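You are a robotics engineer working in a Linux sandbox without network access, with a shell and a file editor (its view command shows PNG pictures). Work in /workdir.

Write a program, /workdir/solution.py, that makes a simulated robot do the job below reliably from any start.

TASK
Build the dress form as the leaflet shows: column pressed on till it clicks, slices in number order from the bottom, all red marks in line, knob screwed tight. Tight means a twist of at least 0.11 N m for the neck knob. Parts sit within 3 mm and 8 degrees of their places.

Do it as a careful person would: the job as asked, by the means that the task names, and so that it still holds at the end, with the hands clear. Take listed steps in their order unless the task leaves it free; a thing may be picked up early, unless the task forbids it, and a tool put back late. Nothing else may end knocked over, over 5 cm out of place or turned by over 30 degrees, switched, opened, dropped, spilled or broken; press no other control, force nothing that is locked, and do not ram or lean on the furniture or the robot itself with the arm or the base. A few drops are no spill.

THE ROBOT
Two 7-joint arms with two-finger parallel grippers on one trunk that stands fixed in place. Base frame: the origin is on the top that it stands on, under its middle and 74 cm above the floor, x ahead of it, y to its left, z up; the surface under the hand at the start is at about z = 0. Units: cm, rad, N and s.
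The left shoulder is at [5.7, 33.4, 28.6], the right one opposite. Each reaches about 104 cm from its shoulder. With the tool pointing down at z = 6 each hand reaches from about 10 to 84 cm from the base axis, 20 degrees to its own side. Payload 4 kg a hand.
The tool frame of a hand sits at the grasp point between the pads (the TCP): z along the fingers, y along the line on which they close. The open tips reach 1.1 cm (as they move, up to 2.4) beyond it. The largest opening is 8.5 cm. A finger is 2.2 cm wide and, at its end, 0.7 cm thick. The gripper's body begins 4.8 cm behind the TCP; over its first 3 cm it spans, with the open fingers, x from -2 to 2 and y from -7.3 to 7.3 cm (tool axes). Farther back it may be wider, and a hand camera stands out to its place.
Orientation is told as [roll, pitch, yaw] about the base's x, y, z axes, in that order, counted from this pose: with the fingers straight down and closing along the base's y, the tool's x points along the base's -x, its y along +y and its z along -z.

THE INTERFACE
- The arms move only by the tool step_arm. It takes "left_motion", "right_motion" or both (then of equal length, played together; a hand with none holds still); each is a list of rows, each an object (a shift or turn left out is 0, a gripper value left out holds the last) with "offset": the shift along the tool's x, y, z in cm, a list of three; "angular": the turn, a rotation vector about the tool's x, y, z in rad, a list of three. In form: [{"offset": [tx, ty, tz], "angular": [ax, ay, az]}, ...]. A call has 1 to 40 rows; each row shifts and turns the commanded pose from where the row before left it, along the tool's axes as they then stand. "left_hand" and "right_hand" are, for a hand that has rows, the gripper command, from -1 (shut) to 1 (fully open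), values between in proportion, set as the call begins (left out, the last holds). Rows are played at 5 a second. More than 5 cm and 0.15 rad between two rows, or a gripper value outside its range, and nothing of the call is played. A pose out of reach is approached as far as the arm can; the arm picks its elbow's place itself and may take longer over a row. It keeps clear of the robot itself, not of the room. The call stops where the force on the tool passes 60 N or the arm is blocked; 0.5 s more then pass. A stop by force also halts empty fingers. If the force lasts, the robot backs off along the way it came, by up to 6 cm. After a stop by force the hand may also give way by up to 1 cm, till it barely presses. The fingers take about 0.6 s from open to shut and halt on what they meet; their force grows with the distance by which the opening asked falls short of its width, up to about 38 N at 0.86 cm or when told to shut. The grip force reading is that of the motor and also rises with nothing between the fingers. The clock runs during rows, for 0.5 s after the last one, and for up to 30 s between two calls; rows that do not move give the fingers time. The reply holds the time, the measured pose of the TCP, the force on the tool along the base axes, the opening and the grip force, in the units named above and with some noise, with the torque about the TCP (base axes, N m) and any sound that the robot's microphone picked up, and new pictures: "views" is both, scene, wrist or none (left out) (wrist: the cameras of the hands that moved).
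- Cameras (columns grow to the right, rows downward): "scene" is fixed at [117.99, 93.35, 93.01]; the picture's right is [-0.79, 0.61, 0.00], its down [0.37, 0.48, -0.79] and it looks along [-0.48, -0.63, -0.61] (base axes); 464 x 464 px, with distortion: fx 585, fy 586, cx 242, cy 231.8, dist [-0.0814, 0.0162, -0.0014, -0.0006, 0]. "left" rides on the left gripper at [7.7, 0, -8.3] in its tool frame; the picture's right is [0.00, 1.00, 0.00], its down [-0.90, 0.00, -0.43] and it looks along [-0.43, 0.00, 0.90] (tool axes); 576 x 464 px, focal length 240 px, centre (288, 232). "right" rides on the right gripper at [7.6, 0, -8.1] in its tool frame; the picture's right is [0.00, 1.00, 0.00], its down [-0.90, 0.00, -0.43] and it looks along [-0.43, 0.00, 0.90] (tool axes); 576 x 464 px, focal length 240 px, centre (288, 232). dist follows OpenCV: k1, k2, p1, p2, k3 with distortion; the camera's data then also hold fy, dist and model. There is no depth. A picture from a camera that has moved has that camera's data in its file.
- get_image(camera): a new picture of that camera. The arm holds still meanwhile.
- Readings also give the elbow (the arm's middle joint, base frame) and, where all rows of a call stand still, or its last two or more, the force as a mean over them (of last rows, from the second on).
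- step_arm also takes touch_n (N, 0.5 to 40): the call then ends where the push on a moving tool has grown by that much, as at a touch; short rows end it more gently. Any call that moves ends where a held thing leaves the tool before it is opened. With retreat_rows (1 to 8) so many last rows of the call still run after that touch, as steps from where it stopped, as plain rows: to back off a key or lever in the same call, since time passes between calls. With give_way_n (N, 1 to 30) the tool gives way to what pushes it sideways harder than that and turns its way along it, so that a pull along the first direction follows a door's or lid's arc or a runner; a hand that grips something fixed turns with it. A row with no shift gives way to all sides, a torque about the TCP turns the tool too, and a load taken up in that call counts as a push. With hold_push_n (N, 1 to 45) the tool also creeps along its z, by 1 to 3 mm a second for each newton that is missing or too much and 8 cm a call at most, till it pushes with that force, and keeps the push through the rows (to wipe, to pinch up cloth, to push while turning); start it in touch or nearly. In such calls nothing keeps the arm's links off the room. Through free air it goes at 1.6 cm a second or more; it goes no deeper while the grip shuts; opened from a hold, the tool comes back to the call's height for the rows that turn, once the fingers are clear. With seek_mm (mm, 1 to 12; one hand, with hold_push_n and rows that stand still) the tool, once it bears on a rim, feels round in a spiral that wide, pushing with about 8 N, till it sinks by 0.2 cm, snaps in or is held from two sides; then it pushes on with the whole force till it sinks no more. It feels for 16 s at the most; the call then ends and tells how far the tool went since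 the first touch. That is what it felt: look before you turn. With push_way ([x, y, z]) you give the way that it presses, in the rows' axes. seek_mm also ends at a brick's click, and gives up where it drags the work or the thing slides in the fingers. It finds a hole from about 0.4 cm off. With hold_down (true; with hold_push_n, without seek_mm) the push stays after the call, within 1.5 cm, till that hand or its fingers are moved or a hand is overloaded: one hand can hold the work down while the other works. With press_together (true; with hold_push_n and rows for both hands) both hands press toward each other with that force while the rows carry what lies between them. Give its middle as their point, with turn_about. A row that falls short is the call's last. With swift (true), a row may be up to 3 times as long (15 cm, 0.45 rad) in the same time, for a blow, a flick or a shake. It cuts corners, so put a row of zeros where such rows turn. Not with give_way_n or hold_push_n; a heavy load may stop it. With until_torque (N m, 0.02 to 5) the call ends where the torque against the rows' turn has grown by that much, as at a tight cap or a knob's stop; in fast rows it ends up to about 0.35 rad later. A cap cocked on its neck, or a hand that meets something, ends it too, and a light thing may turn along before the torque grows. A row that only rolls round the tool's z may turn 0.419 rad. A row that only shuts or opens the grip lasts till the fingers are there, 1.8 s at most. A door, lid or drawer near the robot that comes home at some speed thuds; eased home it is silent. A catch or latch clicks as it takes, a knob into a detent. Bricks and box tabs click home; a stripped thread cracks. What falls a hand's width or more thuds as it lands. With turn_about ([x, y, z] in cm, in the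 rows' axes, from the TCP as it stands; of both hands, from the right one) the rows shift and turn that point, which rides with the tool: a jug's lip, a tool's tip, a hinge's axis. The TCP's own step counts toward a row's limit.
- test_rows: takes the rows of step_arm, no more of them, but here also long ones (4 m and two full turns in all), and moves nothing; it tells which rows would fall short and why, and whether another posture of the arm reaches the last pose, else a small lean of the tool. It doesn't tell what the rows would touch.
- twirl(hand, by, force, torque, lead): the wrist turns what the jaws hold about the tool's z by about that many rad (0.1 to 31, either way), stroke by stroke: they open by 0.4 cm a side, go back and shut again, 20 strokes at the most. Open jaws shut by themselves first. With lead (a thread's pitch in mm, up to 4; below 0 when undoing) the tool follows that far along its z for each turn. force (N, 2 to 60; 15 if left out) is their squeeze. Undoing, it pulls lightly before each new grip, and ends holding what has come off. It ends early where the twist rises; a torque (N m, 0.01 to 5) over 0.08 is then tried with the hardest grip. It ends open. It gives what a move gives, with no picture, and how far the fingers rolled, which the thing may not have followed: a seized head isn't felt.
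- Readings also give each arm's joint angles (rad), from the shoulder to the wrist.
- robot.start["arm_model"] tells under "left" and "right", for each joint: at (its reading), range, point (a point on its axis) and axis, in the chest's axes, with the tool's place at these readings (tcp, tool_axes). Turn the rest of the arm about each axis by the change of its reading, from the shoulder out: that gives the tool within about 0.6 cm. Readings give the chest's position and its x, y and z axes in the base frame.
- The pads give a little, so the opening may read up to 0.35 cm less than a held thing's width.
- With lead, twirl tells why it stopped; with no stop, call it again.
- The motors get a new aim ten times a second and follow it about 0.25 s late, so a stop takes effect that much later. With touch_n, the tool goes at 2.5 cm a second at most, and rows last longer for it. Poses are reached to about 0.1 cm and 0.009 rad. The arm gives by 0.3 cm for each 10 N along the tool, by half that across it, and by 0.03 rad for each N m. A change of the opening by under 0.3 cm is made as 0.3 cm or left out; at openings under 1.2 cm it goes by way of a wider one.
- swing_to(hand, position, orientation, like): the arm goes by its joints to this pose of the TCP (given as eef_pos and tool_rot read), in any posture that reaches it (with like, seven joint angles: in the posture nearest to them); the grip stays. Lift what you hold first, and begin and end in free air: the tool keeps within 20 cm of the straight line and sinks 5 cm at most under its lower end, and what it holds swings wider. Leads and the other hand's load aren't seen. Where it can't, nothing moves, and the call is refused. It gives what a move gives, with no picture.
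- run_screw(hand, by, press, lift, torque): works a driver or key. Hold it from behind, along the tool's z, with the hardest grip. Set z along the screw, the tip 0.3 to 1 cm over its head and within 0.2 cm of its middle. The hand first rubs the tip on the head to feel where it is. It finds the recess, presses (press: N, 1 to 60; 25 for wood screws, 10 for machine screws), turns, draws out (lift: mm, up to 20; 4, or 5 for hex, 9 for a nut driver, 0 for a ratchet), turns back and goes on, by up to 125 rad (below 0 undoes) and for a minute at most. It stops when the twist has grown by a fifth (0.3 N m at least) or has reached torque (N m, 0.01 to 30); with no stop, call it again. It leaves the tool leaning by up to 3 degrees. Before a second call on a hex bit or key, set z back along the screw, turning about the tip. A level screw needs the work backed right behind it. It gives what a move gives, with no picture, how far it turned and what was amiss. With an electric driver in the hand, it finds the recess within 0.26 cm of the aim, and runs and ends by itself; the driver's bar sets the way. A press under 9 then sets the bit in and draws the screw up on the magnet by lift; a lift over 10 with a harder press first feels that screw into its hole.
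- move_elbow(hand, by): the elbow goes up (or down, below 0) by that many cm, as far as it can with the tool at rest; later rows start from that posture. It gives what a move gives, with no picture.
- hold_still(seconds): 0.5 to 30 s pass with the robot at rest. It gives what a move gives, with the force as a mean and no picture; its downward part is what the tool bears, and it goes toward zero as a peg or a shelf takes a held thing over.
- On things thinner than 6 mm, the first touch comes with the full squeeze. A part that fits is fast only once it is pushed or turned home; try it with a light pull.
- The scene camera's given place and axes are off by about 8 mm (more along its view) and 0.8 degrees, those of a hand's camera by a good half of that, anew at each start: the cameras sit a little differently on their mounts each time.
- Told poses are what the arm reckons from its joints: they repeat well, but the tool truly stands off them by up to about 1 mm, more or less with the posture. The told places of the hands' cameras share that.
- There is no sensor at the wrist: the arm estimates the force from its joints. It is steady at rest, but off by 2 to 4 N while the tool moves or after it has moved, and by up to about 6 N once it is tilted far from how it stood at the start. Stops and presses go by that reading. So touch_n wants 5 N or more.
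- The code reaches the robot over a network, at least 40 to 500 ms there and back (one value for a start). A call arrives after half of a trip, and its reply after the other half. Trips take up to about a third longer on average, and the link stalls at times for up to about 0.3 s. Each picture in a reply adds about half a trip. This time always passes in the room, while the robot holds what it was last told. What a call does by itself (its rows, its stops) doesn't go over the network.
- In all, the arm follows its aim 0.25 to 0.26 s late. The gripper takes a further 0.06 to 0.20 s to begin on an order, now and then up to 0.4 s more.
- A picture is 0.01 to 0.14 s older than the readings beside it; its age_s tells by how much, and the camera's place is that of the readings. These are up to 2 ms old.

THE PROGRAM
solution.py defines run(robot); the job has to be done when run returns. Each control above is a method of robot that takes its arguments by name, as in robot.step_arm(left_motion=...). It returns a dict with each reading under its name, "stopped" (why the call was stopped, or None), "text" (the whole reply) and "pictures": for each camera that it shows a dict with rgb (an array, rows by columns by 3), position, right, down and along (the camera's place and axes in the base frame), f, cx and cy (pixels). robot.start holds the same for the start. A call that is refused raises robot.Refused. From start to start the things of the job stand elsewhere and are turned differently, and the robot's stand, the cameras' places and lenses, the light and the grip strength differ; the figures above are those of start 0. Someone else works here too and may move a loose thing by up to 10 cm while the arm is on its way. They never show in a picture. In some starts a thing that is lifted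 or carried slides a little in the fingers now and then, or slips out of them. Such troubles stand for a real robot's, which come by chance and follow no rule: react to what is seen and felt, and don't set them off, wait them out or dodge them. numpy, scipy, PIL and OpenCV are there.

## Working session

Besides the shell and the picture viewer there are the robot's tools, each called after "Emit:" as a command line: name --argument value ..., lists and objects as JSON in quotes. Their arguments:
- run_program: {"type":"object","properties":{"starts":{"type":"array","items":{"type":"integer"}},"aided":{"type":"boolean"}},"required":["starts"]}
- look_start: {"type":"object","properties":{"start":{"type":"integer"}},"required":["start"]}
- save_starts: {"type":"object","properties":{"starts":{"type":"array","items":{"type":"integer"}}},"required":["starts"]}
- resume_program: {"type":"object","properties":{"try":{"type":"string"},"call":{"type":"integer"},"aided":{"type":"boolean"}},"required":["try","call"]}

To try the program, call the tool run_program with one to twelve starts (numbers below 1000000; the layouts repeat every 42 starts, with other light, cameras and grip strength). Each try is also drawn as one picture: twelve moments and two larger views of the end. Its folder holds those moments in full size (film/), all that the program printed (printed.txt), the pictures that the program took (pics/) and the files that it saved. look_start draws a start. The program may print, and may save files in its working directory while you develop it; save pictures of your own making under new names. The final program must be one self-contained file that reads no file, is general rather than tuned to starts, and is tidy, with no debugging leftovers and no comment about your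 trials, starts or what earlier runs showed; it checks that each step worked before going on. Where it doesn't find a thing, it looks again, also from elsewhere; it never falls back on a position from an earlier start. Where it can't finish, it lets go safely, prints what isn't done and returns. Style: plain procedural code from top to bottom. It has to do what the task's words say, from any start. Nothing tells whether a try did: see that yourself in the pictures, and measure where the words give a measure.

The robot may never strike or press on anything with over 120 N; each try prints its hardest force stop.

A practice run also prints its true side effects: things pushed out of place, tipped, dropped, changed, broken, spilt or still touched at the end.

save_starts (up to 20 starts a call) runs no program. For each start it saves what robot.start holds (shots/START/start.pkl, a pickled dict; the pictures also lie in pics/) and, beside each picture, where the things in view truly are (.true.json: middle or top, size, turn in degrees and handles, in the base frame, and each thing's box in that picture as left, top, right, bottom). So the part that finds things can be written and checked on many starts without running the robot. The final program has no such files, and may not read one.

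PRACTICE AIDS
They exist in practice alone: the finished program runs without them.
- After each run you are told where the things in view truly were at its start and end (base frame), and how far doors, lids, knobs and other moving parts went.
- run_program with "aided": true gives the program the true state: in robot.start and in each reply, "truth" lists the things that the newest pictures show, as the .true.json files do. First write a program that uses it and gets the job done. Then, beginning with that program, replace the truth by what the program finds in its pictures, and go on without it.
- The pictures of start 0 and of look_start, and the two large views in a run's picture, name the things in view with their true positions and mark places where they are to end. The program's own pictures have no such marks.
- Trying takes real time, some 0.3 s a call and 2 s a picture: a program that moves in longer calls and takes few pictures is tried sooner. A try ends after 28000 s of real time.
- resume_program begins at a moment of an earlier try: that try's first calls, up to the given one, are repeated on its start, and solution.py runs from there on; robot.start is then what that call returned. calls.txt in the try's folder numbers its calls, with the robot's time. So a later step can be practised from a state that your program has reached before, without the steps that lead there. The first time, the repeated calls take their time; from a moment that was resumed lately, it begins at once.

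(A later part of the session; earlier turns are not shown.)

View /tmp/m.png

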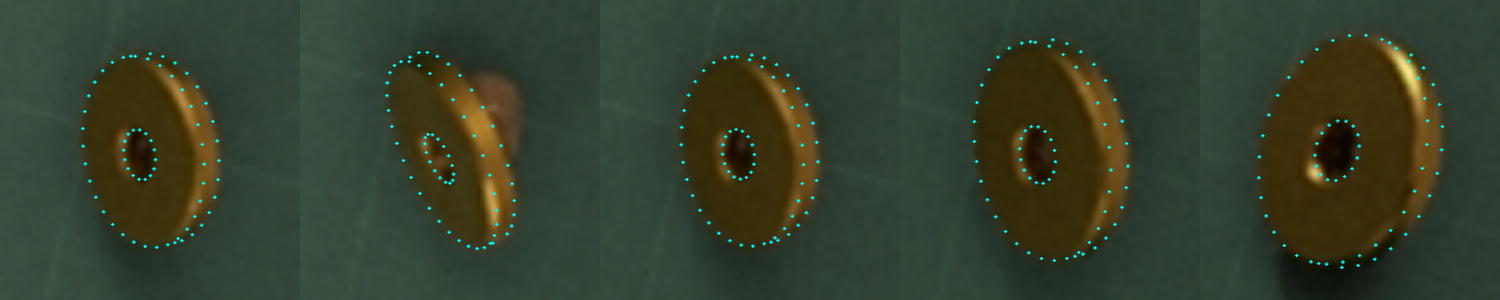

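Emit:
run_program --starts '[1,2,4,9,16,18,3,6,8,10,12,15]'

```text
start 1: the program ran to its end; ended at 1440 s after 540 calls; force stops 0; side effects: none; picture: runs/016_start1/film.png
truly, at the start (base frame, cm): form foot middle [49.6, 10.1, 2.7], turned 158.0 degrees; form slice middle [32.7, 12.6, 2.2], turned -123.0 degrees; form slice middle [46.9, -13.0, 2.2], turned -125.0 degrees; form slice middle [70.0, -7.2, 2.2], turned 35.0 degrees; form slice middle [13.9, 15.3, 2.2], turned 70.0 degrees; form slice middle [78.6, -10.2, 2.2], turned 22.0 degrees; form slice middle [17.1, 38.4, 1.7], turned 136.0 degrees; form slice middle [26.9, 43.9, 1.9], turned 50.0 degrees; form slice middle [67.3, -26.0, 2.2], turned -94.0 degrees; form slice middle [45.7, 24.9, 1.9], turned 163.0 degrees; form slice middle [41.5, -6.2, 2.2], turned 44.0 degrees; form slice middle [52.6, -4.3, 2.2], turned 129.0 degrees; form slice middle [36.6, 32.6, 2.2], turned 116.0 degrees; form slice middle [28.2, 5.9, 2.2], turned 132.0 degrees; form slice middle [59.6, -13.3, 3.4], turned 90.0 degrees; form neck middle [80.5, -18.5, 1.1], turned -137.0 degrees
truly, at the end (base frame, cm): form foot middle [49.6, 10.1, 2.7], turned 158.0 degrees; form slice middle [49.6, 10.0, 8.2], turned 158.0 degrees; form slice middle [49.5, 9.9, 9.4], turned 158.0 degrees; form slice middle [49.6, 10.1, 10.6], turned 157.0 degrees; form slice middle [49.6, 10.2, 11.8], turned 157.0 degrees; form slice middle [49.6, 10.2, 13.0], turned 157.0 degrees; form slice middle [49.6, 10.3, 14.2], turned 158.0 degrees; form slice middle [49.6, 10.3, 15.4], turned 158.0 degrees; form slice middle [49.6, 10.4, 16.6], turned 157.0 degrees; form slice middle [49.7, 10.5, 17.8], turned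 157.0 degrees; form slice middle [49.7, 10.5, 19.0], turned 157.0 degrees; form slice middle [49.7, 10.3, 20.2], turned 157.0 degrees; form slice middle [49.6, 10.1, 21.4], turned 157.0 degrees; form slice middle [49.5, 10.1, 22.6], turned 156.0 degrees; form slice middle [49.5, 10.1, 25.0], turned 157.0 degrees; form neck middle [49.5, 10.3, 25.1], turned -92.0 degrees
slant 0.0 open 2.0 cost 1.66
1126.7    shut 2.55 2.66 35.6 [ 1.24 -0.49  0.5 ] [-0.9, -0.3, 2.8]
1132.0    in hand [ 1.24 -0.9   0.19] [  4.53  -3.32 -17.18] 0.78
1132.0    stack neck [49.55 10.24 24.10 yaw -23.5 tilt 0.0] [ 0.03 -0.05 -0.01] 0.59 off axis [-0.03  0.87]
1135.8    steer [-1.8  -1.18 -0.  ] [0.5  0.48 0.61]
1138.4    down [ 0.2  -0.02  0.11] False [-0.4, -0.7, 3.8]
1143.8    placed [49.50 10.27 26.10 yaw 20.9 tilt 0.2] [-0.42  0.31 -0.02] 0.8
1151.0 confirm knob knob 0.8 [15.12 27.48 1.20 yaw -88.6 tilt 0.2]
1151.0 bracing plan left 1.06 [ 1.   -1.57 -0.8 ] 2.32
1151.0 bracing plan right 1.07 [ 3.   -1.48  0.  ] 2.09
1156.3 pick knob right [15.13 27.48 1.20 yaw -88.6 tilt 0.3] 0.01 0.88 slant 0.15 open 2.0 cost 8.55
1162.0    shut 2.48 2.48 35.9 [ 0.42  0.46 -1.01] [0.7, -1.0, 2.3]
1163.6    places 12 fall 0.0
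1180.6    in hand [-0.52 -1.33  0.84] [ 2.25 -9.16 -4.96] 0.83
1184.7 put down [50.89 -8.45 1.20 yaw -90.0 tilt 0.0] False [-0.18 -0.63 -0.79] [-0.2, 1.0, 3.1]
1193.1 confirm knob knob 0.86 [50.94 -8.52 1.19 yaw -17.4 tilt 0.2]
1193.1 bracing plan left 1.06 [ 1.   -1.57 -0.8 ] 2.32
1193.1 bracing plan right 1.07 [ 3.   -1.48  0.  ] 2.09
1197.9 pick knob right [50.95 -8.51 1.19 yaw -17.4 tilt 0.2] 0.02 0.9 slant 0.0 open 2.0 cost 0.24
1203.6    shut 2.44 2.48 36.3 [-0.19 -0.76  0.55] [-0.1, 0.0, 0.3]
1214.1 brace left [-0.33  1.01 -0.4   1.39 -0.98  1.72 -0.82] (np.float64(0.04477574834642597), np.float64(0.004702951730519156))
1219.3    shut 6.6 6.56 35.8 [-0.2   0.83  0.39] [2.7, 0.2, 0.3]
1223.8    in hand [0.39 0.97 0.43] [ 18.29 -17.2   -3.1 ] 0.86
1223.8    stack collar [49.50 10.25 26.10 yaw 20.9 tilt 0.0] [-0.08 -0.14  0.01] 0.81 off axis [-0.52  1.04]
1227.4    steer [ 0.44 -0.37 -0.  ] [ 0.46 -0.33 -0.05]
1230.0    down [ 0.56 -0.13  6.35] True [-1.3, 0.5, 1.6]
1236.5    first turn 3.78 [ 0.87  0.83  0.3   0.63 -0.22  1.73 -2.37] [0.66 1.87 5.35] [0.3, -1.7, 4.0] 
1239.9    pull [0.3 0.1 0.3] [1.1, -2.4, -3.0] 1.0 
1241.7    pull [0.  0.  1.8] [1.2, -1.7, -5.5] 4.1 
1316.6    twirl [ 0.38 -2.69] [-0.16 -0.93 -1.9 ] 3.61 6.6 fingers rolled: 16.057 / strokes: 6
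1392.4    twirl [ 0.38 -2.68] [ 0.24 -0.53 -2.1 ] 3.61 6.6 fingers rolled: 15.708 / strokes: 6
1421.2    twirl [ 0.11 -1.31] [ 0.64 -0.43 -0.1 ] 3.61 6.6 fingers rolled: 2.618 / strokes: 3 / stopped: the twist at the wrist rose to the torque asked for
1425.5    knob [49.56 10.26 26.48 yaw 21.0 tilt 0.2] [0.62 0.07 0.79] 0.79
The dress form is built and its knob is tight.

start 2: the program ran to its end; ended at 1043 s after 437 calls; force stops 0; side effects: none; picture: runs/016_start2/film.png
truly, at the start (base frame, cm): form foot middle [45.6, 6.0, 2.7], turned 135.0 degrees; form slice middle [35.1, 12.8, 2.2], turned 129.0 degrees; form slice middle [45.4, -11.5, 2.2], turned 142.0 degrees; form slice middle [74.7, -4.0, 1.9], turned 147.0 degrees; form slice middle [20.2, 14.0, 2.2], turned 135.0 degrees; form slice middle [59.4, 2.6, 2.2], turned 139.0 degrees; form slice middle [19.9, 26.9, 2.2], turned 0.0 degrees; form slice middle [31.8, 22.7, 2.2], turned 28.0 degrees; form slice middle [79.9, -17.2, 2.2], turned -148.0 degrees; form slice middle [48.2, 20.8, 2.2], turned 33.0 degrees; form slice middle [58.1, -16.3, 2.2], turned -39.0 degrees; form slice middle [52.6, -4.3, 2.2], turned 129.0 degrees; form slice middle [31.8, 35.7, 2.2], turned 28.0 degrees; form slice middle [28.2, 5.9, 2.2], turned 132.0 degrees; form slice middle [65.5, -21.0, 3.4], turned 63.0 degrees; form neck middle [64.9, -29.1, 2.2], turned 161.0 degrees
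truly, at the end (base frame, cm): form foot middle [45.6, 6.0, 2.7], turned 135.0 degrees; form slice middle [45.5, 5.9, 8.2], turned 134.0 degrees; form slice middle [45.5, 5.9, 9.4], turned 134.0 degrees; form slice middle [45.6, 6.0, 10.6], turned 134.0 degrees; form slice middle [45.7, 6.1, 11.8], turned 134.0 degrees; form slice middle [45.8, 6.1, 13.0], turned 134.0 degrees; form slice middle [45.8, 6.1, 14.2], turned 134.0 degrees; form slice middle [45.8, 6.2, 15.4], turned 134.0 degrees; form slice middle [45.9, 6.2, 16.6], turned 134.0 degrees; form slice middle [46.0, 6.3, 17.8], turned 134.0 degrees; form slice middle [46.1, 6.4, 19.0], turned 133.0 degrees; form slice middle [45.9, 6.2, 20.2], turned 133.0 degrees; form slice middle [45.7, 6.1, 21.4], turned 133.0 degrees; form slice middle [45.6, 6.1, 22.6], turned 134.0 degrees; form slice middle [45.7, 6.1, 25.0], turned 134.0 degrees; form neck middle [45.7, 6.2, 25.1], turned 147.0 degrees
.9 tilt 0.1] [ 0.24 -0.58  0.19] 0.82
 739.3    elbow right -0.61 -0.25 (np.float64(0.11811964238149016), np.float64(0.00409673087962508))
 739.3 confirm knob knob 0.84 [20.87 36.00 1.22 yaw -58.1 tilt 0.1]
 739.3 bracing plan left 1.38 [ 1.   -1.57 -1.6 ] 2.31
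 739.3 bracing plan right 0.16 [ 0.   -1.48 -1.6 ] 2.56
 743.1 pick knob right [20.87 36.03 1.22 yaw -58.0 tilt 0.2] 0.03 0.89 slant 0.15 open 2.0 cost 8.48
 748.6    shut 2.45 2.48 23.8 [ 0.12 -0.56  0.02] [-1.1, 0.2, 0.4]
 750.2    places 12 fall 0.0
 750.2 no glide right [ 1.4   1.03  0.22  0.82 -0.29  1.18  0.64] [56.5 -8.7  9.1]
 750.2    places 12 fall 0.0
 777.0    in hand [-0.92 -1.19  0.89] [  3.36 -10.63  -4.9 ] 0.96
 780.9 put down [50.77 -11.25 1.20 yaw -60.0 tilt 0.0] False [ 1.17  0.19 -0.93] [-0.4, -0.1, 2.9]
 790.7    elbow right 0.72 0.48 (np.float64(0.10420047764674005), np.float64(0.0026413784543304385))
 790.7 confirm knob knob 0.76 [50.89 -11.22 1.22 yaw -40.9 tilt 0.2]
 790.7 bracing plan left 1.38 [ 1.   -1.57 -1.6 ] 2.31
 790.7 bracing plan right 0.16 [ 0.   -1.48 -1.6 ] 2.56
 795.9 pick knob right [50.91 -11.22 1.22 yaw -41.0 tilt 0.2] 0.02 0.86 slant 0.0 open 2.0 cost 0.24
 801.3    shut 2.45 2.48 23.8 [0.36 0.39 0.24] [-0.5, 0.9, 1.2]
 817.3 brace left [-0.26  1.25 -0.86  1.09 -0.57  1.79 -1.15] (np.float64(0.06046041941383904), np.float64(0.0011715641348416402))
 822.4    shut 6.56 6.56 23.7 [-0.04  0.85  0.29] [1.4, 1.0, 1.3]
 826.6    in hand [-0.21  0.73  0.21] [ 5.88 -8.1  24.66] 0.85
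 826.6    stack collar [45.60 6.19 26.12 yaw -2.5 tilt 0.2] [-0.27  0.62  0.16] 0.76 off axis [-0.38  1.14]
 830.3    steer [-0.7  -0.23  0.  ] [ 0.6   0.23 -0.86]
 832.6    down [ 0.3  -0.17  6.74] True [0.2, -0.1, 0.3]
 840.4    first turn 4.6 [ 0.99  0.64  0.44  1.02 -0.25  1.54 -1.78] [0.9  0.33 5.74] [0.1, 0.2, 5.4] 
 843.5    pull [-0.2  0.1  0.2] [2.5, -1.5, -2.3] 1.3 
 845.2    pull [-0.4  0.1  1.7] [2.3, -2.2, -3.5] 3.7 
 909.2    twirl [ 0.51 -2.81] [ 0.42 -0.57 -0.4 ] 3.64 6.6 fingers rolled: 13.614 / strokes: 5
 984.0    twirl [ 0.47 -2.85] [ 0.22  0.33 -1.5 ] 3.64 6.6 fingers rolled: 15.708 / strokes: 6
1024.3    twirl [-0.2 -0.1] [ 0.92 -0.27 -0.7 ] 3.64 6.6 fingers rolled: 3.927 / strokes: 4 / stopped: the twist at the wrist rose to the torque asked for
1028.4    knob [45.59 6.17 26.53 yaw -2.2 tilt 0.1] [-0.05 -0.2   1.29] 0.82
1043.0    elbow left -0.78 -0.2 (np.float64(0.1910497317454268), np.float64(0.009091555470368374))
The dress form is built and its knob is tight.

start 4: the program ran to its end; ended at 1050 s after 469 calls; force stops 0; side effects: none; picture: runs/016_start4/film.png
truly, at the start (base frame, cm): form foot middle [49.1, 2.5, 2.7], turned 135.0 degrees; form slice middle [32.3, 18.0, 2.2], turned -118.0 degrees; form slice middle [48.9, -15.0, 2.2], turned 142.0 degrees; form slice middle [70.4, -11.4, 2.2], turned -101.0 degrees; form slice middle [18.0, 12.0, 2.2], turned 173.0 degrees; form slice middle [66.4, 2.7, 2.2], turned -120.0 degrees; form slice middle [27.2, 25.8, 2.2], turned -58.0 degrees; form slice middle [31.9, 32.8, 2.2], turned -117.0 degrees; form slice middle [84.0, -13.9, 2.0], turned -142.0 degrees; form slice middle [45.9, 16.5, 2.2], turned 135.0 degrees; form slice middle [67.7, -27.6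, 2.2], turned 112.0 degrees; form slice middle [56.1, -7.8, 2.2], turned 129.0 degrees; form slice middle [42.2, 26.1, 2.2], turned 134.0 degrees; form slice middle [28.5, 4.2, 2.2], turned 101.0 degrees; form slice middle [58.7, -19.2, 3.4], turned 15.0 degrees; form neck middle [73.4, 0.2, 1.1], turned -50.0 degrees
truly, at the end (base frame, cm): form foot middle [49.2, 2.5, 2.7], turned 135.0 degrees; form slice middle [49.0, 2.4, 8.2], turned 135.0 degrees; form slice middle [49.0, 2.4, 9.4], turned 135.0 degrees; form slice middle [49.1, 2.5, 10.6], turned 135.0 degrees; form slice middle [49.2, 2.6, 11.8], turned 135.0 degrees; form slice middle [49.2, 2.6, 13.0], turned 135.0 degrees; form slice middle [49.2, 2.6, 14.2], turned 135.0 degrees; form slice middle [49.2, 2.6, 15.4], turned 135.0 degrees; form slice middle [49.3, 2.6, 16.6], turned 135.0 degrees; form slice middle [49.4, 2.7, 17.8], turned 134.0 degrees; form slice middle [49.4, 2.8, 19.0], turned 135.0 degrees; form slice middle [49.3, 2.6, 20.2], turned 135.0 degrees; form slice middle [49.1, 2.5, 21.4], turned 134.0 degrees; form slice middle [49.0, 2.5, 22.6], turned 134.0 degrees; form slice middle [49.1, 2.5, 25.0], turned 134.0 degrees; form neck middle [49.1, 2.6, 25.1], turned -118.0 degrees
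-0.  ] [-0.46  0.1   1.71]
 745.7    down [-0.16  0.5   0.71] False [-0.6, 1.4, 3.4]
 750.1    placed [49.09 2.64 26.10 yaw -2.9 tilt 0.1] [-0.53  0.95 -0.03] 0.81
 763.8    elbow right -0.63 -0.36 (np.float64(0.05222457082737654), np.float64(0.0024948203854981326))
 766.8 confirm knob knob 0.88 [13.25 19.76 1.20 yaw -14.4 tilt 0.2]
 766.8 bracing plan left 1.52 [ 1.   -1.57 -1.6 ] 2.32
 766.8 bracing plan right 0.82 [ 0.   -1.39 -1.6 ] 1.8
 770.6 pick knob right [13.23 19.74 1.20 yaw -14.4 tilt 0.2] 0.03 0.82 slant 0.0 open 2.0 cost 0.26
 775.4    shut 2.4 2.48 42.6 [ 0.29 -0.22 -0.11] [-0.4, -1.0, 1.1]
 776.8 no glide right [ 1.14  0.79 -0.52  1.45  0.42  1.02 -0.45] [ 47. -54.  34.]
 787.0    places 12 fall 0.0
 801.9    in hand [ 0.25 -0.42  0.52] [-14.34  -5.91  -9.2 ] 0.83
 805.4 put down [54.40 -14.75 1.20 yaw 0.0 tilt 0.0] True [-1.62 -0.72 -0.39] [-1.1, -1.8, 1.5]
 812.5 confirm knob knob 0.79 [54.31 -14.82 1.22 yaw -46.7 tilt 0.2]
 812.5 bracing plan left 1.96 [ 3.    1.57 -1.6 ] 1.59
 812.5 bracing plan right 0.82 [ 0.   -1.39 -1.6 ] 1.8
 816.4 pick knob right [54.33 -14.80 1.22 yaw -46.6 tilt 0.2] 0.03 0.87 slant 0.0 open 2.0 cost 0.25
 821.0    shut 2.48 2.48 42.4 [ 0.75  0.07 -0.29] [-0.1, -0.9, 0.3]
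 830.4 brace left [-0.16  1.31 -0.85  0.89 -0.6   1.83  1.92] (np.float64(0.095904990138191), np.float64(0.002091170589648375))
 834.8    shut 6.59 6.56 42.6 [-0.54  1.05  0.29] [-0.1, 0.4, 0.7]
 838.5    in hand [-0.11  1.1   0.55] [-7.38 -9.19 18.72] 0.79
 838.5    stack collar [49.00 2.65 26.11 yaw -3.2 tilt 0.1] [-0.93  0.17  0.06] 0.78 off axis [-1.13  0.88]
 840.4    steer [-0.38  0.08 -0.  ] [ 0.38 -0.08  0.04]
 842.5    down [0.38 0.02 6.14] True [-2.9, -1.8, 1.3]
 850.1    first turn 4.6 [ 0.98  0.66  0.64  1.03 -0.37  1.56 -2.06] [ 1.38 -1.18  5.54] [-1.1, -4.1, 4.7] 
 852.9    pull [-0.2  0.4  0.4] [0.3, -4.2, -2.5] 0.8 
 854.5    pull [-0.2  0.3  2. ] [1.3, -3.7, -5.4] 2.9 
 917.1    twirl [ 0.55 -2.97] [ 0.83 -0.83  0.3 ] 3.81 6.59 fingers rolled: 13.439 / strokes: 5
 990.7    twirl [ 0.48 -2.82] [ 1.23 -0.23 -0.5 ] 3.75 6.59 fingers rolled: 15.533 / strokes: 6
1030.1    twirl [-0.14 -0.25] [ 1.13 -0.73  0.1 ] 3.73 6.59 fingers rolled: 4.276 / strokes: 4 / stopped: the twist at the wrist rose to the torque asked for
1033.6    knob [49.06 2.67 26.55 yaw -3.5 tilt 0.1] [0.61 0.18 1.46] 0.82
1046.9    elbow left -0.79 -0.67 (np.float64(0.0806225774829862), np.float64(0.004999998799999356))
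The dress form is built and its knob is tight.

start 9: the program ran to its end; ended at 1024 s after 461 calls; force stops 0; side effects: none; picture: runs/016_start9/film.png
truly, at the start (base frame, cm): form foot middle [45.6, 6.0, 2.7], turned 135.0 degrees; form slice middle [35.1, 12.8, 2.2], turned 129.0 degrees; form slice middle [45.4, -11.5, 2.2], turned 142.0 degrees; form slice middle [65.8, -4.3, 2.2], turned -43.0 degrees; form slice middle [13.3, 11.8, 1.9], turned 47.0 degrees; form slice middle [61.0, 4.8, 2.2], turned -125.0 degrees; form slice middle [10.7, 26.0, 2.2], turned 37.0 degrees; form slice middle [27.4, 41.6, 2.2], turned 174.0 degrees; form slice middle [67.8, -27.8, 2.2], turned -123.0 degrees; form slice middle [23.7, 20.4, 2.2], turned 166.0 degrees; form slice middle [53.9, -19.1, 2.2], turned 139.0 degrees; form slice middle [52.6, -4.3, 2.2], turned 129.0 degrees; form slice middle [32.9, 30.2, 2.2], turned -20.0 degrees; form slice middle [28.2, 5.9, 2.2], turned 132.0 degrees; form slice middle [60.3, -23.5, 3.4], turned 41.0 degrees; form neck middle [72.8, 0.1, 1.1], turned -39.0 degrees
truly, at the end (base frame, cm): form foot middle [45.6, 6.0, 2.7], turned 135.0 degrees; form slice middle [45.5, 5.9, 8.2], turned 135.0 degrees; form slice middle [45.5, 5.9, 9.4], turned 135.0 degrees; form slice middle [45.6, 6.0, 10.6], turned 135.0 degrees; form slice middle [45.7, 6.1, 11.8], turned 135.0 degrees; form slice middle [45.7, 6.1, 13.0], turned 136.0 degrees; form slice middle [45.7, 6.1, 14.2], turned 136.0 degrees; form slice middle [45.7, 6.1, 15.4], turned 136.0 degrees; form slice middle [45.8, 6.1, 16.6], turned 136.0 degrees; form slice middle [45.9, 6.3, 17.8], turned 136.0 degrees; form slice middle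 [46.0, 6.3, 19.0], turned 135.0 degrees; form slice middle [45.8, 6.1, 20.2], turned 135.0 degrees; form slice middle [45.6, 6.0, 21.4], turned 135.0 degrees; form slice middle [45.5, 5.9, 22.6], turned 135.0 degrees; form slice middle [45.5, 6.0, 25.0], turned 134.0 degrees; form neck middle [45.6, 6.1, 25.1], turned -64.0 degrees
[ 1.   -1.57 -1.6 ] 2.32
 728.5 bracing plan right 0.31 [ 0.   -1.48 -0.8 ] 2.51
 732.3 pick knob right [16.43 40.17 0.01 yaw -18.7 tilt 0.1] 0.01 0.84 slant 0.3 open 2.0 cost 8.97
 737.2    shut 2.44 2.48 37.2 [-1.02 -0.66 -1.4 ] [-0.5, 0.7, -0.2]
 738.5    places 12 fall 0.0
 738.5 no glide right [ 1.31  1.13 -0.02  0.68 -0.26  1.19  1.12] [58.1 -7.5  8.9]
 738.5    places 12 fall 0.0
 738.5 no glide right [ 1.31  1.13 -0.02  0.68 -0.26  1.19  1.12] [ 51.  -11.8   8.9]
 738.5    places 12 fall 0.0
 738.5 no glide right [ 1.31  1.13 -0.02  0.68 -0.26  1.19  1.12] [62.3 -0.5  8.9]
 738.5    places 12 fall 0.0
 738.5 no glide right [ 1.31  1.13 -0.02  0.68 -0.26  1.19  1.12] [ 56.7 -14.6   8.9]
 738.5    places 12 fall 0.0
 772.9    in hand [-0.19 -1.15  0.6 ] [  5.11 -13.71 -11.98] 0.81
 776.0 put down [64.99 -5.66 1.20 yaw -30.0 tilt 0.0] False [ 0.24  1.58 -0.29] [-2.3, 0.3, 1.5]
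 782.7 confirm knob knob 0.88 [64.99 -5.53 1.19 yaw -53.4 tilt 0.1]
 782.7 bracing plan left 1.28 [ 1.   -1.57 -1.6 ] 2.32
 782.7 bracing plan right 0.31 [ 0.   -1.48 -0.8 ] 2.51
 786.4 pick knob right [64.97 -5.53 1.19 yaw -53.4 tilt 0.1] 0.03 0.88 slant 0.0 open 2.0 cost 0.24
 791.1    shut 2.47 2.48 37.9 [ 0.57  1.59 -0.38] [-3.0, 0.8, -0.2]
 801.8 brace left [-0.25  1.22 -0.79  1.11 -0.62  1.79 -1.11] (np.float64(0.040418079744127595), np.float64(0.0030676763521851258))
 806.1    shut 6.55 6.56 37.8 [0.2  0.1  0.59] [0.4, -1.1, 2.7]
 810.9    in hand [-0.62  1.89  1.2 ] [12.83 -1.46 -6.05] 0.87
 810.9    stack collar [45.42 6.06 26.11 yaw 1.6 tilt 0.1] [-1.49  1.16  0.09] 0.81 off axis [-1.01  0.15]
 813.9    steer [-1.24  2.01 -0.  ] [0.34 0.59 0.3 ]
 816.2    down [0.44 0.19 5.3 ] True [-1.7, 0.9, 0.1]
 823.7    first turn 4.6 [ 1.08  0.67  0.67  1.03 -0.4   1.57 -1.69] [ 2.84 -0.11  4.3 ] [-1.0, -0.3, 5.5] 
 826.6    pull [-0.2  0.1  0.2] [0.9, -0.9, -1.1] 0.3 
 828.2    pull [-0.2  0.1  2. ] [0.9, -0.1, -5.9] 3.7 
 892.8    twirl [ 0.54 -2.96] [ 0.89 -0.27 -0.6 ] 3.77 6.6 fingers rolled: 13.788 / strokes: 5
 966.0    twirl [ 0.46 -2.82] [ 0.79  0.43 -2.1 ] 3.72 6.6 fingers rolled: 15.533 / strokes: 6
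1005.6    twirl [-0.19 -0.13] [ 1.09 -0.07 -0.1 ] 3.69 6.6 fingers rolled: 4.259 / strokes: 4 / stopped: the twist at the wrist rose to the torque asked for
1009.3    knob [45.47 6.08 26.56 yaw 1.9 tilt 0.2] [0.48 0.27 1.61] 0.79
1021.9    elbow left -0.68 -0.51 (np.float64(0.2193171219946148), np.float64(0.007231396586108588))
The dress form is built and its knob is tight.

start 16: the program ran to its end; ended at 1137 s after 456 calls; force stops 0; side effects: none; picture: runs/016_start16/film.png
truly, at the start (base frame, cm): form foot middle [51.5, 7.0, 2.7], turned 90.0 degrees; form slice middle [48.8, 21.1, 2.2], turned 96.0 degrees; form slice middle [39.0, -5.2, 2.2], turned 97.0 degrees; form slice middle [63.5, -13.4, 2.2], turned -15.0 degrees; form slice middle [39.2, 30.6, 2.2], turned 90.0 degrees; form slice middle [49.2, -16.6, 2.2], turned 5.0 degrees; form slice middle [44.2, 47.4, 2.2], turned -91.0 degrees; form slice middle [49.9, 32.8, 2.2], turned 132.0 degrees; form slice middle [48.7, -31.1, 2.2], turned -58.0 degrees; form slice middle [59.2, 19.2, 2.2], turned 90.0 degrees; form slice middle [39.6, -16.6, 2.2], turned 94.0 degrees; form slice middle [47.2, -5.2, 2.2], turned 85.0 degrees; form slice middle [64.7, 4.1, 1.9], turned -83.0 degrees; form slice middle [39.1, 19.2, 2.2], turned 87.0 degrees; form slice middle [63.8, -30.0, 3.4], turned 177.0 degrees; form neck middle [64.1, -36.9, 1.1], turned -163.0 degrees
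truly, at the end (base frame, cm): form foot middle [51.5, 7.0, 2.7], turned 90.0 degrees; form slice middle [51.4, 7.0, 8.2], turned 89.0 degrees; form slice middle [51.3, 7.0, 9.4], turned 89.0 degrees; form slice middle [51.5, 7.0, 10.6], turned 89.0 degrees; form slice middle [51.6, 7.0, 11.8], turned 89.0 degrees; form slice middle [51.7, 7.1, 13.0], turned 90.0 degrees; form slice middle [51.6, 7.0, 14.2], turned 89.0 degrees; form slice middle [51.7, 7.0, 15.4], turned 89.0 degrees; form slice middle [51.7, 7.0, 16.6], turned 89.0 degrees; form slice middle [51.9, 7.0, 17.8], turned 89.0 degrees; form slice middle [52.0, 7.1, 19.0], turned 90.0 degrees; form slice middle [51.7, 7.1, 20.2], turned 90.0 degrees; form slice middle [51.6, 7.1, 21.4], turned 89.0 degrees; form slice middle [51.5, 7.0, 22.6], turned 89.0 degrees; form slice middle [51.5, 7.0, 25.0], turned 89.0 degrees; form neck middle [51.7, 7.0, 25.1], turned -51.0 degrees
.12 2.18 yaw -0.2 tilt 0.2] 0.0 0.83 slant 0.0 open 2.0 cost 0.66
 853.8    shut 2.65 2.66 27.2 [-0.42 -0.62  0.16] [-1.2, 0.7, 0.3]
 859.4    in hand [ 0.47 -0.23  1.08] [-2.28  4.2  -3.59] 0.72
 859.4    stack neck [51.60 7.22 24.10 yaw -45.2 tilt 0.0] [ 0.23  0.16 -0.01] 0.47 off axis [0.86 3.13]
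 861.7    steer [-0.26  0.39 -0.  ] [ 0.26 -0.39  0.86]
 864.4    down [ 0.16 -0.69 -0.44] False [-0.1, 2.8, 1.9]
 869.5    placed [51.61 7.12 26.10 yaw 44.2 tilt 0.1] [ 0.08 -1.    0.04] 0.8
 878.7    elbow right -0.66 -0.08 (np.float64(0.15845550683042042), np.float64(0.004163241217772978))
 878.7 confirm knob knob 0.85 [36.16 38.81 1.19 yaw -66.0 tilt 0.1]
 878.7 bracing plan left 0.0 [ 2.   -1.48  0.  ] 2.59
 878.7 bracing plan right 0.01 [ 0.   -1.48  0.  ] 2.49
 892.9 pick knob left [36.19 38.59 1.18 yaw -67.0 tilt 0.1] 0.22 0.84 slant 0.0 open 2.0 cost 1.91
 898.4    shut 2.48 2.48 26.9 [ 0.89 -1.37  0.46] [-1.9, 1.1, 2.2]
 910.6 brace right [ 0.17  0.74 -0.01  1.83 -1.68  1.38 -0.58] (np.float64(0.04793144649326207), np.float64(0.006220196821398011))
 915.6    shut 3.23 3.23 26.6 [-0.69  0.43  0.48] [1.7, 0.1, 3.0]
 921.6    elbow left 0.79 0.61 (np.float64(0.30881449078156514), np.float64(0.007152681003664705))
 921.6    in hand [-2.46  0.28  1.6 ] [  5.1  -13.36 -11.68] 0.82
 921.6    stack collar [51.53 6.89 26.11 yaw 43.0 tilt 0.3] [-0.79 -2.26  0.07] 0.81 off axis [ 0.15 -0.13]
 924.1    steer [0.41 0.   0.  ] [-0.41 -0.   -0.22]
 926.8    down [-0.01 -0.1   4.78] True [-0.1, -1.2, 2.6]
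 932.6    first turn 3.32 [ 0.4   0.55 -0.22  1.15  0.11  1.47  2.29] [-5.01 -2.6   4.08] [1.3, 0.8, 4.2] hardest press of base, trunk or arm so far: 49 N
 935.8    pull [-0.1 -0.2  1.1] [2.0, 2.0, -2.6] 1.5 hardest press of base, trunk or arm so far: 49 N
 937.6    pull [ 0.1 -0.3  2.5] [2.1, 3.2, -4.5] 3.9 hardest press of base, trunk or arm so far: 49 N
1013.6    twirl [-0.73  2.62] [ 0.07  1.06 -2.  ] 3.77 3.23 hardest press of base, trunk or arm so far: 49 N / fingers rolled: 16.232 / strokes: 6
1088.8    twirl [-0.85  2.92] [ 1.57  0.56 -1.2 ] 3.77 3.23 hardest press of base, trunk or arm so far: 49 N / fingers rolled: 16.057 / strokes: 6
1118.0    twirl [-0.48  1.48] [0.37 0.56 0.4 ] 3.71 3.23 hardest press of base, trunk or arm so far: 49 N / fingers rolled: 2.269 / strokes: 3 / stopped: the twist at the wrist rose to the torque asked for
1122.0    knob [51.59 6.91 26.50 yaw 43.1 tilt 0.2] [0.56 0.15 0.96] 0.67
The dress form is built and its knob is tight.

start 18: the program ran to its end; ended at 1068 s after 490 calls; force stops 0; side effects: none; picture: runs/016_start18/film.png
truly, at the start (base frame, cm): form foot middle [49.1, 2.5, 2.7], turned 135.0 degrees; form slice middle [38.6, 9.2, 2.2], turned 129.0 degrees; form slice middle [48.9, -15.0, 2.2], turned 142.0 degrees; form slice middle [70.0, -5.9, 2.2], turned 65.0 degrees; form slice middle [23.8, 10.5, 2.2], turned 135.0 degrees; form slice middle [66.4, 3.6, 2.0], turned -136.0 degrees; form slice middle [14.6, 21.0, 2.2], turned 143.0 degrees; form slice middle [25.8, 38.4, 1.8], turned -143.0 degrees; form slice middle [84.8, -20.6, 2.0], turned -23.0 degrees; form slice middle [53.3, 17.3, 1.9], turned 112.0 degrees; form slice middle [63.8, -28.5, 2.2], turned 171.0 degrees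; form slice middle [56.1, -7.8, 2.2], turned 129.0 degrees; form slice middle [34.2, 25.2, 2.2], turned 121.0 degrees; form slice middle [31.7, 2.3, 2.2], turned 132.0 degrees; form slice middle [75.3, -23.5, 3.4], turned 137.0 degrees; form neck middle [77.3, -13.4, 2.2], turned -4.0 degrees
truly, at the end (base frame, cm): form foot middle [49.2, 2.5, 2.7], turned 135.0 degrees; form slice middle [49.0, 2.4, 8.2], turned 135.0 degrees; form slice middle [49.0, 2.4, 9.4], turned 135.0 degrees; form slice middle [49.1, 2.5, 10.6], turned 135.0 degrees; form slice middle [49.1, 2.6, 11.8], turned 134.0 degrees; form slice middle [49.1, 2.6, 13.0], turned 135.0 degrees; form slice middle [49.1, 2.6, 14.2], turned 135.0 degrees; form slice middle [49.1, 2.6, 15.4], turned 135.0 degrees; form slice middle [49.2, 2.7, 16.6], turned 135.0 degrees; form slice middle [49.3, 2.8, 17.8], turned 135.0 degrees; form slice middle [49.4, 2.8, 19.0], turned 135.0 degrees; form slice middle [49.2, 2.6, 20.2], turned 135.0 degrees; form slice middle [49.1, 2.5, 21.4], turned 135.0 degrees; form slice middle [49.1, 2.4, 22.6], turned 135.0 degrees; form slice middle [49.1, 2.4, 25.0], turned 135.0 degrees; form neck middle [49.2, 2.5, 25.1], turned -22.0 degrees
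plan right 0.81 [ 0.   -1.39 -1.6 ] 1.71
 766.8 pick knob right [18.30 31.64 0.02 yaw 4.3 tilt 0.3] 0.08 0.77 slant 0.15 open 2.0 cost 9.06
 766.8    NOT CLEAR right True -0.44 [ 1.13  0.99 -0.41  1.04  0.24  1.08  0.9 ]
 768.7 no glide right [ 1.02  1.01 -0.48  1.03  0.29  1.13  1.22] [20.5 25.1  7.4]
 774.3 confirm knob knob 0.81 [18.29 31.67 0.03 yaw 12.9 tilt 0.1]
 774.3 bracing plan left 1.55 [ 1.   -1.57 -1.6 ] 2.32
 774.3 bracing plan right 0.81 [ 0.   -1.39 -1.6 ] 1.71
 783.9 pick knob right [18.31 31.66 0.02 yaw 13.0 tilt 0.1] 0.03 0.78 slant 0.15 open 2.0 cost 9.15
 788.8    shut 2.5 2.48 26.7 [ 0.16 -0.15  0.71] [1.5, -0.9, 0.9]
 790.2    places 12 fall 0.0
 804.8    in hand [-0.75 -1.23  1.33] [  2.07 -10.95  -4.26] 0.8
 808.4 put down [54.52 -14.71 1.20 yaw 0.0 tilt 0.0] True [-0.26 -0.32 -0.82] [-1.1, -1.3, 3.1]
 816.5 confirm knob knob 0.89 [54.48 -14.69 1.17 yaw -67.9 tilt 0.2]
 816.5 bracing plan left 1.55 [ 1.   -1.57 -1.6 ] 2.32
 816.5 bracing plan right 0.81 [ 0.   -1.39 -1.6 ] 1.71
 820.7 pick knob right [54.50 -14.71 1.17 yaw -68.1 tilt 0.2] 0.03 0.85 slant 0.0 open 2.0 cost 0.26
 825.3    shut 2.5 2.48 26.8 [0.28 0.51 0.04] [-0.2, -0.1, 1.4]
 833.1    elbow right 0.66 0.42 (np.float64(0.11045361017187186), np.float64(0.0071620592222299065))
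 845.8 brace left [-0.14  1.31 -0.82  0.87 -0.62  1.86 -1.22] (np.float64(0.0795062438841079), np.float64(0.0059194741705254714))
 850.2    shut 6.56 6.56 26.4 [ 0.09 -1.06 -0.51] [1.6, 5.9, -1.7]
 855.1    in hand [-1.09  0.11  0.34] [ 5.83  5.96 -3.19] 0.7
 855.1    stack collar [49.29 2.50 26.11 yaw -1.2 tilt 0.0] [ 0.76 -2.18  0.08] 0.77 off axis [ 0.71 -0.59]
 857.9    steer [-0.72 -0.02 -0.  ] [-0.18  0.22  1.64]
 860.1    down [-0.18  0.22  5.64] False [-1.2, -2.1, 10.6]
 867.2    first turn 4.25 [ 0.83  0.63  0.32  1.01 -0.19  1.53 -2.29] [ 1.52 -0.88  4.84] [-1.9, -0.1, 4.9] 
 870.0    pull [0.  0.  1.3] [-3.3, 0.8, -2.0] 2.3 
 945.5    twirl [ 0.46 -2.78] [-1.3  -0.16 -2.4 ] 3.81 6.56 fingers rolled: 16.232 / strokes: 6
1019.2    twirl [ 0.46 -2.77] [-1.6  -0.36 -3.  ] 3.81 6.56 fingers rolled: 15.708 / strokes: 6
1049.6    twirl [ 0.13 -1.41] [-1.5   0.74 -0.9 ] 3.71 6.56 fingers rolled: 2.601 / strokes: 3 / stopped: the twist at the wrist rose to the torque asked for
1053.0    knob [49.35 2.54 26.60 yaw -1.5 tilt 0.1] [0.6  0.44 2.05] 0.78
1066.3    elbow left -0.66 -0.51 (np.float64(0.39153543900903925), np.float64(0.008778914651106912))
The dress form is built and its knob is tight.

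start 3: the program ran to its end; ended at 1110 s after 446 calls; force stops 0; side effects: none; picture: runs/016_start3/film.png
truly, at the start (base frame, cm): form foot middle [56.5, 12.0, 2.7], turned 90.0 degrees; form slice middle [53.9, 24.2, 2.2], turned 84.0 degrees; form slice middle [44.0, -0.2, 2.2], turned 97.0 degrees; form slice middle [63.7, -11.6, 2.2], turned 87.0 degrees; form slice middle [39.4, 38.3, 2.2], turned -150.0 degrees; form slice middle [64.8, -2.5, 2.2], turned 27.0 degrees; form slice middle [59.4, 48.9, 2.2], turned 138.0 degrees; form slice middle [54.1, 35.6, 2.2], turned 97.0 degrees; form slice middle [52.6, -29.4, 2.1], turned 134.0 degrees; form slice middle [66.4, 24.2, 2.2], turned -89.0 degrees; form slice middle [69.7, -21.6, 1.9], turned 82.0 degrees; form slice middle [54.1, -0.2, 2.2], turned 84.0 degrees; form slice middle [67.4, 37.6, 2.2], turned -174.0 degrees; form slice middle [42.1, 19.6, 2.2], turned -93.0 degrees; form slice middle [52.1, -20.4, 3.4], turned 162.0 degrees; form neck middle [61.8, -26.8, 2.2], turned -41.0 degrees
truly, at the end (base frame, cm): form foot middle [56.5, 12.0, 2.7], turned 90.0 degrees; form slice middle [56.4, 12.0, 8.2], turned 91.0 degrees; form slice middle [56.4, 12.0, 9.4], turned 91.0 degrees; form slice middle [56.5, 12.0, 10.6], turned 91.0 degrees; form slice middle [56.6, 12.0, 11.8], turned 91.0 degrees; form slice middle [56.7, 11.9, 13.0], turned 91.0 degrees; form slice middle [56.7, 11.9, 14.2], turned 91.0 degrees; form slice middle [56.7, 12.0, 15.4], turned 91.0 degrees; form slice middle [56.7, 12.0, 16.6], turned 91.0 degrees; form slice middle [56.9, 12.0, 17.8], turned 91.0 degrees; form slice middle [57.0, 12.1, 19.0], turned 92.0 degrees; form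 slice middle [56.7, 12.1, 20.2], turned 91.0 degrees; form slice middle [56.5, 12.0, 21.4], turned 91.0 degrees; form slice middle [56.4, 12.0, 22.6], turned 91.0 degrees; form slice middle [56.4, 12.0, 25.0], turned 91.0 degrees; form neck middle [56.5, 11.9, 25.1], turned -61.0 degrees
 2.22 yaw -0.0 tilt 0.1]
 789.6 pick collar right [42.96 11.99 2.23 yaw -0.4 tilt 0.3] 0.06 0.9 slant 0.15 open 2.0 cost 0.87
 795.7    shut 2.56 2.66 44.9 [ 0.16 -0.6  -0.83] [-1.0, -0.1, 0.1]
 802.2    far fit collar 0.6 0.75 (np.float64(0.42525198680241916), np.float64(0.12565501153799968))
 802.2    in hand [-2.03  1.26  3.76] [  11.47 -108.22   50.34] 0.75
 802.2    stack neck [56.61 11.89 24.10 yaw -88.2 tilt 0.1] [-0.27  0.27  0.02] 0.73 off axis [ 0.96 -0.38]
 806.1    steer [ 0.72 -0.87 -0.  ] [ 0.18 -0.13 -0.62]
 808.8    down [ 0.08 -0.13 -1.52] False [-0.7, 0.1, 0.8]
 814.4    placed [56.62 11.93 26.10 yaw 1.5 tilt 0.1] [0.1  0.49 0.04] 0.83
 825.6 confirm knob knob 0.88 [44.60 49.52 1.19 yaw -84.3 tilt 0.4]
 825.6 bracing plan left inf [0.   1.57 0.  ] -1.33
 825.6 bracing plan right 0.0 [ 0.   -1.48  0.  ] 2.56
 829.5 pick knob left [45.24 49.56 1.17 yaw -81.4 tilt 0.9] 0.64 -0.39 slant 0.0 open 2.0 cost 0.25
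 835.1 confirm knob None 0.0 
 843.5 looked again 3 []
 849.8 confirm knob knob 0.84 [46.25 40.44 1.19 yaw -86.7 tilt 0.3]
 849.8 bracing plan left inf [0.   1.57 0.  ] -1.33
 849.8 bracing plan right 0.0 [ 0.   -1.48  0.  ] 2.56
 854.0 pick knob left [46.25 40.42 1.19 yaw -86.8 tilt 0.4] 0.02 0.89 slant 0.0 open 2.0 cost 0.33
 859.9    shut 2.48 2.48 44.7 [-0.18  2.33 -0.15] [0.5, 0.5, 0.0]
 873.8 brace right [ 0.22  0.85 -0.04  1.55 -1.66  1.33 -0.74] (np.float64(0.0838871200694991), np.float64(0.0014991388001678078))
 879.1    shut 3.24 3.23 45.1 [-0.29  1.22  0.08] [-1.4, 1.0, 1.1]
 882.3    in hand [-1.68  1.66  0.54] [-11.57  -8.7  -14.68] 0.89
 882.3    stack collar [56.43 11.93 26.09 yaw 1.2 tilt 0.1] [-1.9  -0.07 -0.11] 0.81 off axis [-0.85  0.04]
 886.1    steer [ 0.51 -0.98  0.  ] [-0.61  1.08 -1.18]
 888.6    down [-0.11  0.08  6.12] True [-0.3, 0.0, 0.6]
 893.0    first turn 2.27 [ 0.14  0.64 -0.52  1.06  0.3   1.5   2.48] [ 1.29 -0.92  5.52] [1.0, 2.4, 5.7] 
 896.4    pull [-0.2  0.1  0.7] [2.0, 2.2, -1.8] 1.0 
 898.3    pull [-0.5  0.2  2.2] [2.5, 0.4, -5.0] 3.3 
 975.0    twirl [-0.71  2.76] [1.54 0.72 0.7 ] 3.72 3.24 fingers rolled: 16.057 / strokes: 6
1049.6    twirl [-0.72  2.75] [ 0.64  1.02 -3.  ] 3.72 3.24 fingers rolled: 15.708 / strokes: 6
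1090.3    twirl [-0.06 -0.04] [0.54 0.12 0.3 ] 3.68 3.24 fingers rolled: 3.927 / strokes: 4 / stopped: the twist at the wrist rose to the torque asked for
1094.6    knob [56.47 11.87 26.47 yaw 0.9 tilt 0.2] [ 0.42 -0.62  0.67] 0.78
The dress form is built and its knob is tight.

start 6: the program ran to its end; ended at 1099 s after 472 calls; force stops 0; side effects: none; picture: runs/016_start6/film.png
truly, at the start (base frame, cm): form foot middle [51.5, 7.0, 2.7], turned 90.0 degrees; form slice middle [47.1, 18.8, 2.2], turned -50.0 degrees; form slice middle [38.1, -8.5, 2.2], turned 96.0 degrees; form slice middle [56.7, -14.7, 2.2], turned -77.0 degrees; form slice middle [36.8, 35.3, 2.2], turned -139.0 degrees; form slice middle [58.9, -5.2, 2.2], turned 94.0 degrees; form slice middle [51.5, 38.7, 2.2], turned -126.0 degrees; form slice middle [64.8, 43.8, 1.9], turned 83.0 degrees; form slice middle [46.7, -33.2, 2.2], turned -35.0 degrees; form slice middle [62.0, 19.1, 2.2], turned -74.0 degrees; form slice middle [40.3, -20.5, 2.2], turned 38.0 degrees; form slice middle [50.1, -4.6, 2.2], turned -26.0 degrees; form slice middle [61.5, 35.1, 2.2], turned 154.0 degrees; form slice middle [39.1, 19.2, 2.2], turned 87.0 degrees; form slice middle [60.6, -26.5, 3.4], turned 170.0 degrees; form neck middle [60.4, -35.6, 1.1], turned -1.0 degrees
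truly, at the end (base frame, cm): form foot middle [51.5, 7.0, 2.7], turned 90.0 degrees; form slice middle [51.4, 7.0, 8.2], turned 90.0 degrees; form slice middle [51.3, 7.0, 9.4], turned 90.0 degrees; form slice middle [51.5, 7.0, 10.6], turned 90.0 degrees; form slice middle [51.6, 7.0, 11.8], turned 91.0 degrees; form slice middle [51.6, 6.9, 13.0], turned 91.0 degrees; form slice middle [51.6, 6.9, 14.2], turned 90.0 degrees; form slice middle [51.7, 6.9, 15.4], turned 91.0 degrees; form slice middle [51.7, 7.0, 16.6], turned 90.0 degrees; form slice middle [51.9, 7.0, 17.8], turned 90.0 degrees; form slice middle [51.9, 7.0, 19.0], turned 91.0 degrees; form slice middle [51.7, 7.0, 20.2], turned 91.0 degrees; form slice middle [51.5, 7.1, 21.4], turned 91.0 degrees; form slice middle [51.4, 7.1, 22.6], turned 91.0 degrees; form slice middle [51.3, 7.1, 25.0], turned 91.0 degrees; form neck middle [51.4, 7.1, 25.1], turned -8.0 degrees
and [-0.62 -0.88  0.99] [ -2.55 -10.07  -4.47] 0.83
 796.1    stack slice 14 [51.46 7.18 22.88 yaw 90.7 tilt 0.1] [-0.89 -0.33 -0.24] 0.95 off axis [-0.84  0.46]
 798.1    steer [-0.29  0.39 -0.  ] [ 0.29 -0.39  0.52]
 802.5    down [-0.31 -0.09 -0.18] False [0.5, 0.4, 1.4]
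 807.3    placed [51.40 7.23 24.09 yaw -90.4 tilt 0.0] [-0.54  0.49 -0.1 ] 0.62
 813.9 confirm collar collar 0.82 [37.73 7.14 2.17 yaw -0.1 tilt 0.2]
 824.0 pick collar right [37.74 7.16 2.17 yaw -0.2 tilt 0.2] 0.02 0.75 slant 0.0 open 2.0 cost 0.66
 828.8    shut 2.55 2.66 31.7 [-0.48 -0.35  1.43] [2.9, 0.6, 0.6]
 833.9    in hand [ 0.51 -1.47 -0.18] [-12.22  10.19  -7.5 ] 0.75
 833.9    stack neck [51.42 7.27 24.10 yaw -90.6 tilt 0.1] [0.18 0.32 0.  ] 0.75 off axis [-1.2   1.27]
 836.9    steer [0.57 0.52 0.  ] [ 0.63 -1.02 -1.04]
 839.4    down [ 0.53 -0.62  0.66] False [0.3, 0.5, 4.5]
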